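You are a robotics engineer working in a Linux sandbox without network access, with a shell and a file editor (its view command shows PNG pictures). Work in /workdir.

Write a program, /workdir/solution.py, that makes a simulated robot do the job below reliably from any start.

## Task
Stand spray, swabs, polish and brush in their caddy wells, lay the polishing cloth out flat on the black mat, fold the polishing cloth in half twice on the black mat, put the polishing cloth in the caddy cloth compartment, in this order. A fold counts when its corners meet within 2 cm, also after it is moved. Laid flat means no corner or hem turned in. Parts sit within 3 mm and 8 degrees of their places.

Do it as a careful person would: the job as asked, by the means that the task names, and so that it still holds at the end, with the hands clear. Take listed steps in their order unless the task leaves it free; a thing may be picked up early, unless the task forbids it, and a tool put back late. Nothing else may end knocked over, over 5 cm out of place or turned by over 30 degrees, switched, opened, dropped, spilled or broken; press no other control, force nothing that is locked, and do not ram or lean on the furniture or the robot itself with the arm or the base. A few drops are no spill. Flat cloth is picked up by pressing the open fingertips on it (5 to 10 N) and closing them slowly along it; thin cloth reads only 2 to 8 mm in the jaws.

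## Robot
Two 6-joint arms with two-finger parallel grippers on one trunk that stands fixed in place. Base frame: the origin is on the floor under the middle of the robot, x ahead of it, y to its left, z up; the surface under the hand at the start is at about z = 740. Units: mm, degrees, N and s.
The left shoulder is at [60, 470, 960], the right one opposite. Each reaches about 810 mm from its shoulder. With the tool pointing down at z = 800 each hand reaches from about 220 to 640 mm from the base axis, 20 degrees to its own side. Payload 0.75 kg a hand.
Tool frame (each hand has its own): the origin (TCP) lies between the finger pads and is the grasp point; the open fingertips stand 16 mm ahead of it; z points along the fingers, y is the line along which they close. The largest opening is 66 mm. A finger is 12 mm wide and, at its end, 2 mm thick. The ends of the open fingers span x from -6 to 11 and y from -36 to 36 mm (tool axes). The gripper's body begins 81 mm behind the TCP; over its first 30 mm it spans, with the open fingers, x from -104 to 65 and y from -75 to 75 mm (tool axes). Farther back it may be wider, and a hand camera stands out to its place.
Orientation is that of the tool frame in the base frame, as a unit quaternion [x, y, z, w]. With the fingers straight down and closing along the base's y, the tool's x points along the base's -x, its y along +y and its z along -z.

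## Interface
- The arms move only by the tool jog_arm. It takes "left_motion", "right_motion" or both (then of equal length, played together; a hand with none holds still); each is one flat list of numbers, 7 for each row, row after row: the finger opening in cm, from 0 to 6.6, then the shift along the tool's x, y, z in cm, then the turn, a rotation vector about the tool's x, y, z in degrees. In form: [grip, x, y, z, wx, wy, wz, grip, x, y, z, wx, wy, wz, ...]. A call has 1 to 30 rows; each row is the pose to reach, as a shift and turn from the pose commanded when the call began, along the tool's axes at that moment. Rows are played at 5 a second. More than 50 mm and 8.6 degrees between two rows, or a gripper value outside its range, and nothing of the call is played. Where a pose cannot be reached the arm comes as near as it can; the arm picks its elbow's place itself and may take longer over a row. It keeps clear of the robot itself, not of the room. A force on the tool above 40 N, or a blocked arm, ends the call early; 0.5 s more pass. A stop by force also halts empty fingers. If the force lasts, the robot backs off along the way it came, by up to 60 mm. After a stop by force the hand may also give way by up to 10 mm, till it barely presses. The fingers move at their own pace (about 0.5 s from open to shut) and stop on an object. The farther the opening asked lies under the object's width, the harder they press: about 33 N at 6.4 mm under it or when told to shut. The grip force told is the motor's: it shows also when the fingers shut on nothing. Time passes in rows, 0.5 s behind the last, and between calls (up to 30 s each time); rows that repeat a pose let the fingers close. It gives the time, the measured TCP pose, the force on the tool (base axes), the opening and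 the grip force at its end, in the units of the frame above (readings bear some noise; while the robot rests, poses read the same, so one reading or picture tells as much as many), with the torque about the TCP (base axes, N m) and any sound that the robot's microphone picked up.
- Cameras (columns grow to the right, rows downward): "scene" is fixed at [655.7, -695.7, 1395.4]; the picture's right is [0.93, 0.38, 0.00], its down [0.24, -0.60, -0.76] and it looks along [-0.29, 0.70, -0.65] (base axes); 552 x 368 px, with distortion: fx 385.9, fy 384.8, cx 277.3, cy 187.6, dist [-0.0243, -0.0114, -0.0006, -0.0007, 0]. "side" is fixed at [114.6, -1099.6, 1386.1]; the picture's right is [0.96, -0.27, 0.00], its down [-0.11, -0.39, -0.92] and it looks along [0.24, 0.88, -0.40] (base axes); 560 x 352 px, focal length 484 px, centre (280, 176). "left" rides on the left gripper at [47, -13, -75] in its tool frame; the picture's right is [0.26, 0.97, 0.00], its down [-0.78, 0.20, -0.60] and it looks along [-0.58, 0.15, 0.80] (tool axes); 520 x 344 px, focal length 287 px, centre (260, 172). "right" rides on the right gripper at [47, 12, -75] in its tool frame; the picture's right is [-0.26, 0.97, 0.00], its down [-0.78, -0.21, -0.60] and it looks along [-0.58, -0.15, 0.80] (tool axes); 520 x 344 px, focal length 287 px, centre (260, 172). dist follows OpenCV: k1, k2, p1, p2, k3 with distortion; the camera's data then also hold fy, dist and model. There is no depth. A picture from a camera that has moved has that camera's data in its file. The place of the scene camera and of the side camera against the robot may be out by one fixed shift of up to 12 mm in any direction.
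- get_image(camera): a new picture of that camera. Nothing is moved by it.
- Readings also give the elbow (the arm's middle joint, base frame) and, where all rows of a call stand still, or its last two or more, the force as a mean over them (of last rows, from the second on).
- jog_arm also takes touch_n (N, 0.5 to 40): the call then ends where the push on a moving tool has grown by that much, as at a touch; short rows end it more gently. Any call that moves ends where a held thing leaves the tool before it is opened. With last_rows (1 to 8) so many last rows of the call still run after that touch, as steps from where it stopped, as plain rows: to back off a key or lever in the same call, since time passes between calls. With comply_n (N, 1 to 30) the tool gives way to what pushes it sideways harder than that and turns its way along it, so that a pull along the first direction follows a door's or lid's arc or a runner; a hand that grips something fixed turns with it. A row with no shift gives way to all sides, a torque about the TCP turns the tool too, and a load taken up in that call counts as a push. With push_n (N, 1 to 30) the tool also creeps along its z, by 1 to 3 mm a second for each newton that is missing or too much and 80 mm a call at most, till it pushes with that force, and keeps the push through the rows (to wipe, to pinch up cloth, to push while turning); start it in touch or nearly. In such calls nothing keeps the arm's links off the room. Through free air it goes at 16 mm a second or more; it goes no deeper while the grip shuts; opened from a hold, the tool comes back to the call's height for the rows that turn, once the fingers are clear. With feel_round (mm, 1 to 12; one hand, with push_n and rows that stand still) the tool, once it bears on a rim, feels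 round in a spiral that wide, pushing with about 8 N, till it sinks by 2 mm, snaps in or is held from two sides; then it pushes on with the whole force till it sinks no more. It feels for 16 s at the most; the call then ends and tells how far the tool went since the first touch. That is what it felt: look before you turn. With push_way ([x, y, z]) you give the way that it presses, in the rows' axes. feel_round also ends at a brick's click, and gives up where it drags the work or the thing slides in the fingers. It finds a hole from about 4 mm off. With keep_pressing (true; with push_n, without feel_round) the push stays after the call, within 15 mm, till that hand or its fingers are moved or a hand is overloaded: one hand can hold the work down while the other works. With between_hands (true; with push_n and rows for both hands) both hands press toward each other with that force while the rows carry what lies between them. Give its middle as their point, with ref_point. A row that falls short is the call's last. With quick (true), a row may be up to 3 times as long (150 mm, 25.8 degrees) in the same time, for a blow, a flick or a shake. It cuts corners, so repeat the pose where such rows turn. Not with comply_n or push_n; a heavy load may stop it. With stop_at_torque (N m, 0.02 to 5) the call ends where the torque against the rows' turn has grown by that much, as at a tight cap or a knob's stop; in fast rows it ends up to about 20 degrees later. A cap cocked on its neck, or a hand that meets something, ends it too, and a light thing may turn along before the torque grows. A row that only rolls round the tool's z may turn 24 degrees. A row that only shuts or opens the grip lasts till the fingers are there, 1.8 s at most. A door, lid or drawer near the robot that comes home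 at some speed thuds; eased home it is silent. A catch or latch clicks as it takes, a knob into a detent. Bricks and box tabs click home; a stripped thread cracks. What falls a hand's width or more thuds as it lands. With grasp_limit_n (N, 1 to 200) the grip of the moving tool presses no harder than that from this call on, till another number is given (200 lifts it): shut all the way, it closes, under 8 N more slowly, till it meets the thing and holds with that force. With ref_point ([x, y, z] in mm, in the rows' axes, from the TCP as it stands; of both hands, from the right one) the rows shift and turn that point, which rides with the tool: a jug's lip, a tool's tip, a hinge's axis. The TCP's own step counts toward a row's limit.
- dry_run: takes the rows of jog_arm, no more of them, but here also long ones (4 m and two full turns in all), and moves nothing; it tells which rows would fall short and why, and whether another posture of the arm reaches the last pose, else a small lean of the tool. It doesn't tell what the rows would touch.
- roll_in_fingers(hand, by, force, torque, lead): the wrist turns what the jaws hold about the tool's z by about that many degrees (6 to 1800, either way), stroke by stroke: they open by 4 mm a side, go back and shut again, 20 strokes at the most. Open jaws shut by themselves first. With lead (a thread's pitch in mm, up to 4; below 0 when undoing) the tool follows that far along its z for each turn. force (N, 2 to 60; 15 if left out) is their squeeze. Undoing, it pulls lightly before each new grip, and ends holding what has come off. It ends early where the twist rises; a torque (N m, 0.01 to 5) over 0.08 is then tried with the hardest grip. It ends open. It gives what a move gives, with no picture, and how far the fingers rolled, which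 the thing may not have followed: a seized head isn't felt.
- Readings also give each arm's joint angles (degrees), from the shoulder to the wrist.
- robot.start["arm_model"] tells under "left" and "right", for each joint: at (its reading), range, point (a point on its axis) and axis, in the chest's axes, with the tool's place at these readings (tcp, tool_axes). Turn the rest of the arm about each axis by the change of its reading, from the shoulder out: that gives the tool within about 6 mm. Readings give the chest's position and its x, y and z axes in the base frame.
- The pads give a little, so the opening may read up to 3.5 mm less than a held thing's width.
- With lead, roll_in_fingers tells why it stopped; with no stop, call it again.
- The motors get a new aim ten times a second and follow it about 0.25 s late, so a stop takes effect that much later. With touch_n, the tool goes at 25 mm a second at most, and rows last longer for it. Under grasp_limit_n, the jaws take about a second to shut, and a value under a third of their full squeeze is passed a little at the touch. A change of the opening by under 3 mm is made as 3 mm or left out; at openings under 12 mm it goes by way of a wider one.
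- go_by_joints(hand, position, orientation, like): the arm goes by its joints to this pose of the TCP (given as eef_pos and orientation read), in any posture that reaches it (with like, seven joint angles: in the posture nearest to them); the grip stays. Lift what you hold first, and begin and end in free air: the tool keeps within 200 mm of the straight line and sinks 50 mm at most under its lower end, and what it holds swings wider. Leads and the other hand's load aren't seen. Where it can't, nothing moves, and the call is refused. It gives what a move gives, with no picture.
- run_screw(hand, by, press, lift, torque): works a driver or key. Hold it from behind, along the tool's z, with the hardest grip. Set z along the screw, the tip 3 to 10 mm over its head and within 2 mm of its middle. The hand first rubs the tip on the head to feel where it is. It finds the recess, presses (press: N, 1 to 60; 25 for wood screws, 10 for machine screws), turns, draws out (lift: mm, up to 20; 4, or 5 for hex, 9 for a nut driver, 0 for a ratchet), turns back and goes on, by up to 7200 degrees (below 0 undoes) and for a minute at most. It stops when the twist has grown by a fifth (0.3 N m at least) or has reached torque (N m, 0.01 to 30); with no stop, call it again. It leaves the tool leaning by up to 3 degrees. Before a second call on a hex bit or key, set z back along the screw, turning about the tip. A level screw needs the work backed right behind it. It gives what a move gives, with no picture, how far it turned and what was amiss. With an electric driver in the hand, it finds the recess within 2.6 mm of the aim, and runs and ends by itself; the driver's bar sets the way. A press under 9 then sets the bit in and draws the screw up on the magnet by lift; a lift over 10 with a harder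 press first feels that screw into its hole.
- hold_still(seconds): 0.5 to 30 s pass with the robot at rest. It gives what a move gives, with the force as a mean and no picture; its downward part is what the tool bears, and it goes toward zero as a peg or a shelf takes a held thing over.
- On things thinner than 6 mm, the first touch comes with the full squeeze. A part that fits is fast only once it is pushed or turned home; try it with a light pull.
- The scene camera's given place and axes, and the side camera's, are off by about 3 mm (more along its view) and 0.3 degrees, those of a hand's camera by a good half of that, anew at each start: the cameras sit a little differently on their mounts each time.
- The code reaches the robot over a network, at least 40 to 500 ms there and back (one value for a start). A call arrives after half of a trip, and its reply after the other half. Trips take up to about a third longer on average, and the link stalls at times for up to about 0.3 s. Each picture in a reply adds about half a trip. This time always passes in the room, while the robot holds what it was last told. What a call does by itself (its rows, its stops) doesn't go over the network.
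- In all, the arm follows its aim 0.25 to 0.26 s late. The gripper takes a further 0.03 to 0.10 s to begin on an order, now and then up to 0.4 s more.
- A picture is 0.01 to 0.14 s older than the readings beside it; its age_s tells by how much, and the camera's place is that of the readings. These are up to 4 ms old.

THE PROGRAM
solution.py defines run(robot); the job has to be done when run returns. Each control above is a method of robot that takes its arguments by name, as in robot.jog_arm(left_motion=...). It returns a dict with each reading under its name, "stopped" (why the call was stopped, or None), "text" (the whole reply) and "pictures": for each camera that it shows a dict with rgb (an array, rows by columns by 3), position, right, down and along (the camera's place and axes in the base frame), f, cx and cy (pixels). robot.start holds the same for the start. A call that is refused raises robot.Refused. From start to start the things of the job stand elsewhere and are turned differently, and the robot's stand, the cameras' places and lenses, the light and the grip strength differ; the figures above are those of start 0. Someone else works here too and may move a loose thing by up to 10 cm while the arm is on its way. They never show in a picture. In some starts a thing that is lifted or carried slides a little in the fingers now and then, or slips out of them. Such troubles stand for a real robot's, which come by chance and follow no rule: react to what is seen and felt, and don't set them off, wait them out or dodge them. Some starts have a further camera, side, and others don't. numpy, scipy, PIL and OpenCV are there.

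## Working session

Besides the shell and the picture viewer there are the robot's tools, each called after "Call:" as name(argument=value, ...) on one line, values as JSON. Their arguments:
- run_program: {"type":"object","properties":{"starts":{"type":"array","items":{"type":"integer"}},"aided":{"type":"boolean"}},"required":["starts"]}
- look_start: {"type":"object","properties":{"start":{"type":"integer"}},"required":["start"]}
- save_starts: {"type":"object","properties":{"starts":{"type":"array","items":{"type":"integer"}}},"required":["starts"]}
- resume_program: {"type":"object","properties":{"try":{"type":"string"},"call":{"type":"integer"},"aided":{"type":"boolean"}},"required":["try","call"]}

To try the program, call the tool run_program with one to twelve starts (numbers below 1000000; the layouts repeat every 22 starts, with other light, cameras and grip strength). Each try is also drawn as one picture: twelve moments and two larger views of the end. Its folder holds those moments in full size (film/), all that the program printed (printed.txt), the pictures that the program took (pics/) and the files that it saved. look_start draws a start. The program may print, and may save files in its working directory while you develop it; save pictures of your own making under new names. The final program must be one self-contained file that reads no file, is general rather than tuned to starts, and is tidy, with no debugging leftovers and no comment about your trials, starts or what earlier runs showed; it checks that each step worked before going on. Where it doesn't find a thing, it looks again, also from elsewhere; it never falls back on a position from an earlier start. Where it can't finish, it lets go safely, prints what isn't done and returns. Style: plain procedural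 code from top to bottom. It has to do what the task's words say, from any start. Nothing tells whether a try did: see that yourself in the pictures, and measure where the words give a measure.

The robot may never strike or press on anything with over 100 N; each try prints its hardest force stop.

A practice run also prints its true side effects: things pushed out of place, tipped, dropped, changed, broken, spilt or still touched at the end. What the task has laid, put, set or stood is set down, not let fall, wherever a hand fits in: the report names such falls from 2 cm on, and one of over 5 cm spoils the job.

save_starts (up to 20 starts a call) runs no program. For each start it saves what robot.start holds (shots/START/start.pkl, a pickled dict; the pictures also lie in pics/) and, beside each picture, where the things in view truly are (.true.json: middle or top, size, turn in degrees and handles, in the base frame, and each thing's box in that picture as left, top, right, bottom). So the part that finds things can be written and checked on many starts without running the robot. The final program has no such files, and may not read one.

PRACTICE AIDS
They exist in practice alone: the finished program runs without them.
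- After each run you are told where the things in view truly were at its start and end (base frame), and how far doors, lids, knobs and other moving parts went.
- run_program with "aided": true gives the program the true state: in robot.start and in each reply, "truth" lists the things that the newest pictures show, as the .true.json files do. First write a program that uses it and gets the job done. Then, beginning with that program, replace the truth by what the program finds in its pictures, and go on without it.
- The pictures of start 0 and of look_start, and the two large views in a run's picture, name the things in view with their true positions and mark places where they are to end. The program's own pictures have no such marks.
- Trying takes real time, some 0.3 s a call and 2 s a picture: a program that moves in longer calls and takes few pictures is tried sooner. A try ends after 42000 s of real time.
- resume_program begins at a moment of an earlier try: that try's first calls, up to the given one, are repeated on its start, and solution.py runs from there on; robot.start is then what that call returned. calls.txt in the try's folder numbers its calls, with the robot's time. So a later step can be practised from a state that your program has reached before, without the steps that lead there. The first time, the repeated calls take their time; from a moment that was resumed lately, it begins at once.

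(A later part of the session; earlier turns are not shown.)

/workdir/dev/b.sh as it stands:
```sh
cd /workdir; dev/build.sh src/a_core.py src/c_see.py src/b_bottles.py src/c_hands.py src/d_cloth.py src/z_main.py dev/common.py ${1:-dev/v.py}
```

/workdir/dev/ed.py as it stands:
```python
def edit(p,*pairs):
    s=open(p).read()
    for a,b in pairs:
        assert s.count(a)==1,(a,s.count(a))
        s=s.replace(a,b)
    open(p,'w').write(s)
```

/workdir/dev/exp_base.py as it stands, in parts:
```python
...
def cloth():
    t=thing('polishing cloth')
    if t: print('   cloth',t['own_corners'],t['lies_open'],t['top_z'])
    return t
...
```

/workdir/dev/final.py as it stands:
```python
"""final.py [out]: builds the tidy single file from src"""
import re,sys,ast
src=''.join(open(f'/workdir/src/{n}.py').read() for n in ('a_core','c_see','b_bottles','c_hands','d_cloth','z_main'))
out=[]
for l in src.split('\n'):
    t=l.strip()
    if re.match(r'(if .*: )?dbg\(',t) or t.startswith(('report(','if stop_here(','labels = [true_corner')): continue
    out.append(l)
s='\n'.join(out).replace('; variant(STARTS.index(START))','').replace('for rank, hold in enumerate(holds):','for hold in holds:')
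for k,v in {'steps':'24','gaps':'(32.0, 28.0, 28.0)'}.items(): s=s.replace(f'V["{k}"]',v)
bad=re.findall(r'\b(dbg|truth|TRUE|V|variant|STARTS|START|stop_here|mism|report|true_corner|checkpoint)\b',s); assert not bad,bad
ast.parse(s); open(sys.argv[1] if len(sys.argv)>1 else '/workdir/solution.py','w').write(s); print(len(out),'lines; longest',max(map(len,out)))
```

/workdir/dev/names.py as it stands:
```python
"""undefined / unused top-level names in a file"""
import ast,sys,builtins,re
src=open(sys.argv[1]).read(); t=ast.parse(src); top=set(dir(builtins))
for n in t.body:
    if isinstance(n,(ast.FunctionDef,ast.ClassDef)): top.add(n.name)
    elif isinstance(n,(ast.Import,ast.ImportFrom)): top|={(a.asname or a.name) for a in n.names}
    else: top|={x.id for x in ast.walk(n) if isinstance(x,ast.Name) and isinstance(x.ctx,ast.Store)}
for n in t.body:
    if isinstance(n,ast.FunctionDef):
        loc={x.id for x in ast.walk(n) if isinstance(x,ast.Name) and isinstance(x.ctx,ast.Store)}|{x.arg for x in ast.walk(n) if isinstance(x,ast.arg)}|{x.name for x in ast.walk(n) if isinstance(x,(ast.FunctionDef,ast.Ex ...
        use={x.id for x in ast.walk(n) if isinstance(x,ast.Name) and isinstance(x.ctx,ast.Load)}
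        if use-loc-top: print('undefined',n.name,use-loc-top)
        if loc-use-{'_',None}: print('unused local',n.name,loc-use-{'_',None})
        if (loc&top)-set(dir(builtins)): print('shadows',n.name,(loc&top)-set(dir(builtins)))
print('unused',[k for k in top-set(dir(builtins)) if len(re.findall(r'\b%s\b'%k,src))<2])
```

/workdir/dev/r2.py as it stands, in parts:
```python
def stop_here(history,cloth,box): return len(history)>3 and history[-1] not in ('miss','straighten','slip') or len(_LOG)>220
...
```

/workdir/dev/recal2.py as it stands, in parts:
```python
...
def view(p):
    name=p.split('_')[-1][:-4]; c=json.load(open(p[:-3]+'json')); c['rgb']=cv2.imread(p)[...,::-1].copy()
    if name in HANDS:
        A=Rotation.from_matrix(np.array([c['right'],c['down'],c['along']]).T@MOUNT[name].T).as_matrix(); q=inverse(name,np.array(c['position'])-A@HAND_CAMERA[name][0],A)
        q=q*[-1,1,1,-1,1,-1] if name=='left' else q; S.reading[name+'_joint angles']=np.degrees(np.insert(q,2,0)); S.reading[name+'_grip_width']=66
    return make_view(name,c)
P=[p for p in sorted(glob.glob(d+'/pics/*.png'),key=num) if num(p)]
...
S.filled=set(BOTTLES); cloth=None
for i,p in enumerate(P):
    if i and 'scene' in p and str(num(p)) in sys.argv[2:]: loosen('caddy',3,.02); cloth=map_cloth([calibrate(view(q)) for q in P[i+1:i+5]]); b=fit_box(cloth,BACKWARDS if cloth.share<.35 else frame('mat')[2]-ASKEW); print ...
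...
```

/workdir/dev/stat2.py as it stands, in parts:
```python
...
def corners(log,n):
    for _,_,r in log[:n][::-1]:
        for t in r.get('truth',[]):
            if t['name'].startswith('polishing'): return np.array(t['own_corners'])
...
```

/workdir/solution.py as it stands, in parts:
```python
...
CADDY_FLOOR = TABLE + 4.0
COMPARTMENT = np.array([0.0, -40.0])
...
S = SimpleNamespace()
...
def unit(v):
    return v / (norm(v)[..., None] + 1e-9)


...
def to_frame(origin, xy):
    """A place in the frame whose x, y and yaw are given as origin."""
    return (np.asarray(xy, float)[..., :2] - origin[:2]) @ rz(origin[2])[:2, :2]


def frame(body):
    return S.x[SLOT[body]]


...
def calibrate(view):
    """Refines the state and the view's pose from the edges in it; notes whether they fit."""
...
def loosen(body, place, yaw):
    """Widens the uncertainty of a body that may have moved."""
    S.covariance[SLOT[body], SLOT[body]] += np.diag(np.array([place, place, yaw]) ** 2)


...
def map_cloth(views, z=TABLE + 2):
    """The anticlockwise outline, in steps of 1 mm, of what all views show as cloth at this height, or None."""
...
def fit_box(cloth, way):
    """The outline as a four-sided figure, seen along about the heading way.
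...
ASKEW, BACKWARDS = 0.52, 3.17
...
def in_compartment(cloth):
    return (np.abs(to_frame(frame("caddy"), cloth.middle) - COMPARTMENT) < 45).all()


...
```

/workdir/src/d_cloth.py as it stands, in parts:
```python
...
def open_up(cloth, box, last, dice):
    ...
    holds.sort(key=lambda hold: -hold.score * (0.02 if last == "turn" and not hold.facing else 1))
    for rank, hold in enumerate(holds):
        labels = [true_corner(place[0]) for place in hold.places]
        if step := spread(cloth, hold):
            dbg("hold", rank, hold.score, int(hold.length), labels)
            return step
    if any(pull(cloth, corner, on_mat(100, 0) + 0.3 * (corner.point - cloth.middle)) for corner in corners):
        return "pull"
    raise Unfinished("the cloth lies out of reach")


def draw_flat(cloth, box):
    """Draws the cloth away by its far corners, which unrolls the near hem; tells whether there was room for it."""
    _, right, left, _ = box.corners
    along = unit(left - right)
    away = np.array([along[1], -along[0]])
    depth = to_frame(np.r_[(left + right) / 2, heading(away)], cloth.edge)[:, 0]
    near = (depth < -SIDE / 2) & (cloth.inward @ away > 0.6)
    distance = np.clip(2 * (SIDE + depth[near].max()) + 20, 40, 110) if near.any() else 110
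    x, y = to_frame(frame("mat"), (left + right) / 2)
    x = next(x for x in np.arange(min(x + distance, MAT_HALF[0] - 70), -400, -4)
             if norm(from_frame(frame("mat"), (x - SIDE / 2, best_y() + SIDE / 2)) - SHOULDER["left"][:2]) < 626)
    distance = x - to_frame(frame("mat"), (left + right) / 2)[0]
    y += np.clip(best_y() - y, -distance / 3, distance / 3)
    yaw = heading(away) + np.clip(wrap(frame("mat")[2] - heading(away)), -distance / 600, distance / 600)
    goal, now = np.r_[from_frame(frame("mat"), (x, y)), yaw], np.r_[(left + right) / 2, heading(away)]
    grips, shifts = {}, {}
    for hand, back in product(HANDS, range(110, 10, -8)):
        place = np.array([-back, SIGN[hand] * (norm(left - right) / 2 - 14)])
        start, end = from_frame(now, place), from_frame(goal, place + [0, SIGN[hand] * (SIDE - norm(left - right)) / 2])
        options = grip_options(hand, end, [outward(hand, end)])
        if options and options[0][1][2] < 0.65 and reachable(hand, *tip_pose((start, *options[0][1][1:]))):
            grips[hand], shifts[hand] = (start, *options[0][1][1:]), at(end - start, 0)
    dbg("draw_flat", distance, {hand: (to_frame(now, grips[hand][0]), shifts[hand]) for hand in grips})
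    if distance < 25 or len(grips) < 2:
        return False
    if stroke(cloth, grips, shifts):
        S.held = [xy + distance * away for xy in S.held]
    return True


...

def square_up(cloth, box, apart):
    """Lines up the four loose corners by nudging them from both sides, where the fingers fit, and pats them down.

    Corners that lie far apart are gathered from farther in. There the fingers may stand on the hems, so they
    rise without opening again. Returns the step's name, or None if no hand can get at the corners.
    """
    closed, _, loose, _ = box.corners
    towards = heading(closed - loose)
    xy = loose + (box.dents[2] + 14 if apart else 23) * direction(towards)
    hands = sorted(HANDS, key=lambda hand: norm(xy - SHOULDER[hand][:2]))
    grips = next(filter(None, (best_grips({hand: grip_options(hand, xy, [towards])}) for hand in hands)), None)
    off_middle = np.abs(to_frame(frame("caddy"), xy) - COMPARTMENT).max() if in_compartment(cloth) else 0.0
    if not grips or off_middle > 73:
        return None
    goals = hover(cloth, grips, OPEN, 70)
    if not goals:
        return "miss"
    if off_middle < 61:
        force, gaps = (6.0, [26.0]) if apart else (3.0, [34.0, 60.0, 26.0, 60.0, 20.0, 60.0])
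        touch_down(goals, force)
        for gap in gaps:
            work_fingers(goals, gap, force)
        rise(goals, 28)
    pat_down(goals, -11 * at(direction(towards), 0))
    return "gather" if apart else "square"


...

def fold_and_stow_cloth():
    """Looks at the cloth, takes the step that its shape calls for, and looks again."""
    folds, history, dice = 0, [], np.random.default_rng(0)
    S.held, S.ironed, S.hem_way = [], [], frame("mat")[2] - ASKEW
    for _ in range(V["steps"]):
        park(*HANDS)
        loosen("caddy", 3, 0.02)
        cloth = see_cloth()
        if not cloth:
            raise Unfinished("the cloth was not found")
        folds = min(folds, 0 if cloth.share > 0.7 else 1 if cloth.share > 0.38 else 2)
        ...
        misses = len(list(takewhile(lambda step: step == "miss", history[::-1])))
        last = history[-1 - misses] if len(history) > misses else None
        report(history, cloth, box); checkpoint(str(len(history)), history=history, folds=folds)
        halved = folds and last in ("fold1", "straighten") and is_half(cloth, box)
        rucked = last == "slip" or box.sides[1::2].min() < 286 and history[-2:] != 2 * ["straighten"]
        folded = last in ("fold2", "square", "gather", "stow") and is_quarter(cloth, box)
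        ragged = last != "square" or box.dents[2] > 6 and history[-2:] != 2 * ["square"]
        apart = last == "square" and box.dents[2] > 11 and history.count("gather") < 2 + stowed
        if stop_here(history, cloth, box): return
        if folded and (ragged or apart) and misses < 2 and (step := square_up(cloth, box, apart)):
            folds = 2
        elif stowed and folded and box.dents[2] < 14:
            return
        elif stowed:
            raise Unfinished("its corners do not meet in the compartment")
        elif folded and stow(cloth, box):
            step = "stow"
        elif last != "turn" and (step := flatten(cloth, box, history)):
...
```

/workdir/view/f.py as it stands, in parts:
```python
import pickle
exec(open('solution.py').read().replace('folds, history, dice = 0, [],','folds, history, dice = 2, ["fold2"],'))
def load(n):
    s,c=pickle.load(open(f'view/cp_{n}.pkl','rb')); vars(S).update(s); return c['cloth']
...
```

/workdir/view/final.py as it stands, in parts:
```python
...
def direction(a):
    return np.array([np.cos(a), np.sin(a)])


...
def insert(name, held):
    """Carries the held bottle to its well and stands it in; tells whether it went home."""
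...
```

View /workdir/view/x.png

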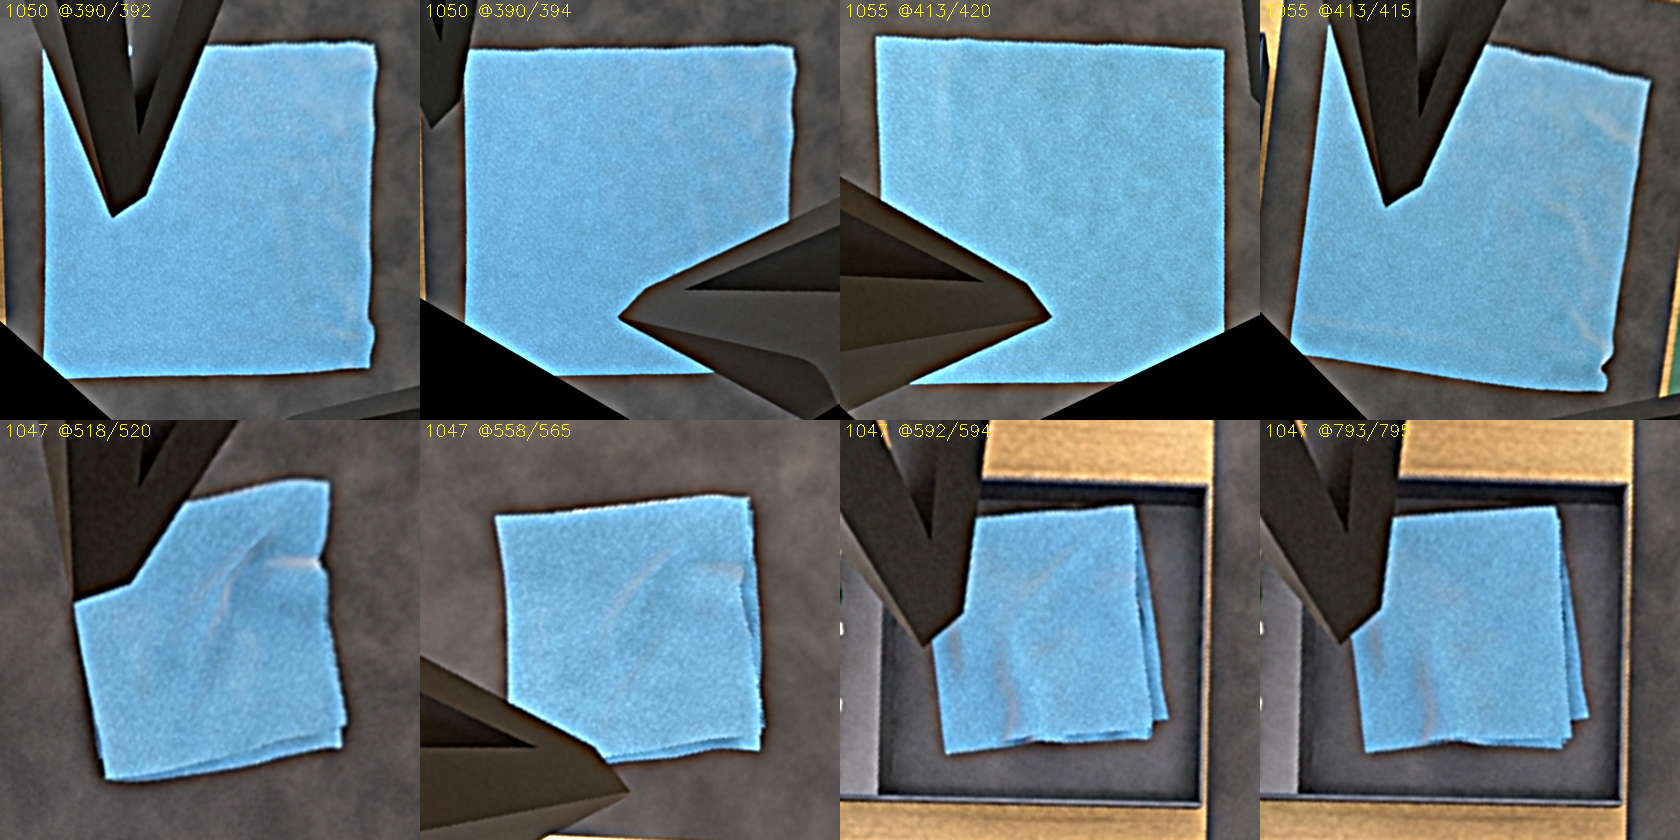

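```bash
cd /workdir && python3 - <<'E'
s=open('dev/recal2.py').read()
s=s[:s.index('for i,p in enumerate(P):')]+'''
sc=[num(p) for p in P if 'scene' in p][1:]; k=np.flatnonzero(np.diff(sc)>66)[-1]; out=[]
for i,p in enumerate(P):
    if 'scene' in p and num(p)>sc[k]:
        loosen('caddy',3,.02); vs=[calibrate(view(q)) for q in P[i+1:i+5]]; cloth=map_cloth(vs)
        if in_compartment(cloth): cloth=map_cloth(vs,CADDY_FLOOR+2)
        cloth.views=[]; out.append((num(p),S.x.copy(),cloth))
pickle.dump(out,open('view/seq_'+sys.argv[1]+'.pkl','wb'))
'''
open('dev/recal3.py','w').write(s)
E
ls -d runs/064_start* | sed 's/.*start//' | OMP_NUM_THREADS=1 timeout 120 xargs -P2 -I{} python3 dev/recal3.py 064_{} 0; cat > view/g.py <<'E'
import pickle,glob
exec(open('solution.py').read())
for f in sorted(glob.glob('view/seq_064*')):
    seq=pickle.load(open(f,'rb')); line=f[-8:-4]
    for j,(n,S.x,c) in enumerate(seq):
        b=fit_box(c,BACKWARDS); closed,_,loose,_=b.corners; xy=loose+23*unit(closed-loose)
        off=np.abs(to_frame(frame('caddy'),xy)-COMPARTMENT).max() if in_compartment(c) else 0
        line+=' | d%.1f off%.0f'%(b.dents[2],off)+(' +%d'%(seq[j+1][0]-n) if j+1<len(seq) else '')
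    print(line)
E
python3 view/g.py
```

```text
1039 | d3.1 off0 +41 | d2.3 off0 +34 | d2.1 off62 +25 | d3.5 off63
1047 | d7.8 off0 +40 | d3.4 off0 +34 | d10.6 off65 +25 | d12.3 off65 +26 | d13.8 off66 +25 | d13.5 off66 +25 | d15.2 off66 +25 | d16.1 off66 +25 | d16.9 off67 +25 | d17.3 off67 +25 | d17.3 off67
1048 | d5.6 off0 +39 | d0.9 off0 +34 | d8.1 off53 +41 | d4.4 off50
1049 | d10.3 off0 +39 | d4.1 off0 +34 | d6.1 off52 +40 | d3.1 off50
1050 | d13.2 off0 +41 | d4.2 off0 +34 | d15.7 off64 +25 | d16.3 off64 +35 | d10.6 off60 +41 | d8.4 off60 +40 | d8.5 off59
1051 | d4.2 off0 +39 | d2.9 off0 +34 | d4.8 off51 +39 | d5.1 off51
1052 | d15.1 off0 +40 | d5.7 off0 +34 | d12.3 off56 +40 | d7.5 off55 +43 | d7.0 off54
1053 | d5.2 off0 +39 | d3.2 off0 +33 | d2.3 off50 +40 | d0.7 off48
1054 | d3.6 off0 +41 | d3.8 off0 +34 | d4.9 off57 +41 | d6.2 off55 +43 | d4.8 off52
1055 | d6.9 off0 +39 | d2.2 off0 +33 | d7.3 off52 +39 | d3.6 off50
1056 | d5.2 off0 +39 | d6.5 off0 +34 | d5.4 off46 +41 | d2.7 off43
1057 | d5.5 off0 +40 | d2.7 off0 +34 | d3.1 off57 +41 | d1.7 off54
```

```bash
cd /workdir && cp src/d_cloth.py dev/bak_d_cloth_064.py && python3 - <<'E'
import sys; sys.path.insert(0,'dev')
from ed import edit
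edit('src/d_cloth.py',
("def square_up(cloth, box, apart):","def square_up(cloth, box, apart, patted):"),
("""    rise without opening again. Returns the step's name, or None if no hand can get at the corners.
""","""    rise without opening again. A pat alone is not repeated, as it pushes the top layers aside.
    Returns the step's name, or None if no hand can get at the corners.
"""),
("""    xy = loose + (box.dents[2] + 14 if apart else 23) * direction(towards)
""","""    for depth in box.dents[2] + np.arange(14, 21) if apart else [23]:
        xy = loose + depth * direction(towards)
        off_middle = np.abs(to_frame(frame("caddy"), xy) - COMPARTMENT).max() if in_compartment(cloth) else 0.0
        if fits := off_middle < 61:
            break
"""),
("""    off_middle = np.abs(to_frame(frame("caddy"), xy) - COMPARTMENT).max() if in_compartment(cloth) else 0.0
    if not grips or off_middle > 73:
""","""    if not grips or off_middle > 73 or patted and not fits:
"""),
("    if off_middle < 61:\n        force","    if fits:\n        force"),
("""        if stop_here(history, cloth, box): return
""","""        patted = last in ("square", "gather")
        if stop_here(history, cloth, box): return
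"""),
("square_up(cloth, box, apart)):","square_up(cloth, box, apart, patted)):"))
E
python3 dev/final.py dev/final_065.py && python3 dev/names.py dev/final_065.py; cat > view/h.py <<'E'
import pickle,glob,numpy as np
class End(Exception): pass
def replay(file,seq):
    G={}; exec(open(file).read().replace('folds, history, dice = 0, [],','folds, history, dice = 2, ["fold2"],'),G); log=[]; it=iter(seq); now={}
    def see():
        e=next(it,None)
        if e is None: raise End
        _,G['S'].x,now['c']=e; return now['c']
    def hover(c,g,*a):
        log.append(('hover',[(h,x[0].round(2).tolist(),round(float(x[1]),3),round(float(x[2]),3)) for h,x in g.items()])); return {h:G['tip_pose'](x) for h,x in g.items()}
    G.update(park=lambda *a:0,loosen=lambda *a:0,rise=lambda *a:0,see_cloth=see,map_cloth=lambda *a:now['c'],hover=hover,touch_down=lambda g,f:log.append(('down',f)),
      work_fingers=lambda g,gap,f:log.append((int(gap),f)),pat_down=lambda *a:log.append(('pat',)),stow=lambda *a:log.append(('stow',)) or True)
    try: G['fold_and_stow_cloth'](); log.append(('done',))
    except (G['Unfinished'],End) as e: log.append((repr(e),))
    return log
for f in sorted(glob.glob('view/seq_064*')):
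    seq=pickle.load(open(f,'rb')); a,b=(replay(f'dev/final_{v}.py',seq) for v in ('064','065'))
    print(f[-8:-4],'same' if a==b else 'differs',b[-1],'' if a==b else [x[0] for x in b])
E
python3 view/h.py && sed -n '/^def square_up/,/^def unfold/p;/^def fold_and_stow/,$p' dev/final_065.py
```

```text
2147 lines; longest 120
unused ['run']Traceback (most recent call last):
  File "/workdir/view/h.py", line 17, in <module>
    seq=pickle.load(open(f,'rb')); a,b=(replay(f'dev/final_{v}.py',seq) for v in ('064','065'))
                                   ^^^
  File "/workdir/view/h.py", line 17, in <genexpr>
    seq=pickle.load(open(f,'rb')); a,b=(replay(f'dev/final_{v}.py',seq) for v in ('064','065'))
                                        ~~~~~~^^^^^^^^^^^^^^^^^^^^^^^^^
  File "/workdir/view/h.py", line 13, in replay
    try: G['fold_and_stow_cloth'](); log.append(('done',))
         ~~~~~~~~~~~~~~~~~~~~~~~~^^
  File "<string>", line 2075, in fold_and_stow_cloth
  File "<string>", line 109, in frame
AttributeError: 'types.SimpleNamespace' object has no attribute 'x'
```

```bash
cd /workdir && sed -i "s|log=\[\]; it=iter(seq)|G['S'].x=seq[0][1]; log=[]; it=iter(seq)|" view/h.py && python3 view/h.py && sed -n '/^def square_up/,/^def unfold/p;/^def fold_and_stow/,$p' dev/final_065.py; diff dev/final_064.py dev/final_065.py | grep -c '^[<>]'
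```

```text
1039 same ('done',) 
1047 differs ('done',) ['hover', 'down', 34, 60, 26, 60, 20, 60, 'pat', 'stow', 'hover', 'pat', 'hover', 'down', 26, 'pat', 'done']
1048 same ('done',) 
1049 same ('done',) 
1050 same ('done',) 
1051 same ('done',) 
1052 same ('done',) 
1053 same ('done',) 
1054 same ('done',) 
1055 same ('done',) 
1056 same ('done',) 
1057 same ('done',) 
def square_up(cloth, box, apart, patted):
    """Lines up the four loose corners by nudging them from both sides, where the fingers fit, and pats them down.

    Corners that lie far apart are gathered from farther in. There the fingers may stand on the hems, so they
    rise without opening again. A pat alone is not repeated, as it pushes the top layers aside.
    Returns the step's name, or None if no hand can get at the corners.
    """
    closed, _, loose, _ = box.corners
    towards = heading(closed - loose)
    for depth in box.dents[2] + np.arange(14, 21) if apart else [23]:
        xy = loose + depth * direction(towards)
        off_middle = np.abs(to_frame(frame("caddy"), xy) - COMPARTMENT).max() if in_compartment(cloth) else 0.0
        if fits := off_middle < 61:
            break
    hands = sorted(HANDS, key=lambda hand: norm(xy - SHOULDER[hand][:2]))
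    grips = next(filter(None, (best_grips({hand: grip_options(hand, xy, [towards])}) for hand in hands)), None)
    if not grips or off_middle > 73 or patted and not fits:
        return None
    goals = hover(cloth, grips, OPEN, 70)
    if not goals:
        return "miss"
    if fits:
        force, gaps = (6.0, [26.0]) if apart else (3.0, [34.0, 60.0, 26.0, 60.0, 20.0, 60.0])
        touch_down(goals, force)
        for gap in gaps:
            work_fingers(goals, gap, force)
        rise(goals, 28)
    pat_down(goals, -11 * at(direction(towards), 0))
    return "gather" if apart else "square"


def unfold(cloth, box, folds, misses):
def fold_and_stow_cloth():
    """Looks at the cloth, takes the step that its shape calls for, and looks again."""
    folds, history, dice = 0, [], np.random.default_rng(0)
    S.held, S.ironed, S.hem_way = [], [], frame("mat")[2] - ASKEW
    for _ in range(24):
        park(*HANDS)
        loosen("caddy", 3, 0.02)
        cloth = see_cloth()
        if not cloth:
            raise Unfinished("the cloth was not found")
        folds = min(folds, 0 if cloth.share > 0.7 else 1 if cloth.share > 0.38 else 2)
        stowed = folds == 2 and in_compartment(cloth)
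        if stowed:
            cloth = map_cloth(cloth.views, CADDY_FLOOR + 2)
        box = fit_box(cloth, (frame("mat")[2], S.hem_way, BACKWARDS)[folds])
        misses = len(list(takewhile(lambda step: step == "miss", history[::-1])))
        last = history[-1 - misses] if len(history) > misses else None
        halved = folds and last in ("fold1", "straighten") and is_half(cloth, box)
        rucked = last == "slip" or box.sides[1::2].min() < 286 and history[-2:] != 2 * ["straighten"]
        folded = last in ("fold2", "square", "gather", "stow") and is_quarter(cloth, box)
        ragged = last != "square" or box.dents[2] > 6 and history[-2:] != 2 * ["square"]
        apart = last == "square" and box.dents[2] > 11 and history.count("gather") < 2 + stowed
        patted = last in ("square", "gather")
        if folded and (ragged or apart) and misses < 2 and (step := square_up(cloth, box, apart, patted)):
            folds = 2
        elif stowed and folded and box.dents[2] < 14:
            return
        elif stowed:
            raise Unfinished("its corners do not meet in the compartment")
        elif folded and stow(cloth, box):
            step = "stow"
        elif last != "turn" and (step := flatten(cloth, box, history)):
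            folds = 0
        elif last != "turn" and is_flat(cloth, box, 19) and (step := fold_first(cloth, box)):
            folds = 1
        elif halved and misses < 3 and (step := fold_second(cloth, box)):
            folds = 2 if step == "fold2" else 1
        elif folds == 1 and rucked and straighten(cloth, box):
            step = "straighten"
        elif folds and misses < 4 and (step := unfold(cloth, box, folds, misses)):
            folds *= step in ("miss", "unfold")
        else:
            folds, step = 0, open_up(cloth, fit_box(cloth, frame("mat")[2]), last, dice)
        history.append(step)
    raise Unfinished("the cloth is not folded and stowed")


# ---------------------------------------------------------------- the job

def set_down():
    """Lowers whatever a hand still holds till it bears on something, and lets go of it."""
    for hand in HANDS:
        if S.opening[hand] < 1 and grip_width(hand) > 0.7:
            creep(hand, at(pose(hand)[0], TABLE + TIP + 8), aim(hand)[1], 6, free_above=np.inf)
            set_grip(hand, min(grip_width(hand) + 22, OPEN))


def run(robot):
    begin(robot)
    try:
        park(*HANDS)
        find_mat()
        find_caddy()
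        for name in BOTTLES:
            stand_bottle(name)
        fold_and_stow_cloth()
    except (Unfinished, robot.Refused) as reason:
        set_down()
        undone = [name for name in BOTTLES if name not in S.filled] + ["polishing cloth"]
        print(f"Not done: {', '.join(undone)} ({reason})")
    park(*HANDS)
19
```

```bash
cd /workdir && python3 - <<'E'
import sys; sys.path.insert(0,'dev')
from ed import edit
edit('src/d_cloth.py',("folded and box.dents[2] < 14","folded and box.dents[2] < 12"))
E
python3 dev/final.py && cp solution.py dev/final_065.py && python3 dev/names.py solution.py && python3 view/h.py && python3 -c "import solution; print(callable(solution.run))" && grep -nE "\bopen\(|pickle|truth|dbg|print\(|start [0-9]|trial" solution.py
```

```text
2147 lines; longest 120
unused ['run']
1039 same ('done',) 
1047 differs ("Unfinished('its corners do not meet in the compartment')",) ['hover', 'down', 34, 60, 26, 60, 20, 60, 'pat', 'stow', 'hover', 'pat', 'hover', 'down', 26, 'pat', "Unfinished('its corners do not meet in the compartment')"]
1048 same ('done',) 
1049 same ('done',) 
1050 same ('done',) 
1051 same ('done',) 
1052 same ('done',) 
1053 same ('done',) 
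1054 same ('done',) 
1055 same ('done',) 
1056 same ('done',) 
1057 same ('done',) 
True
2145:        print(f"Not done: {', '.join(undone)} ({reason})")
```

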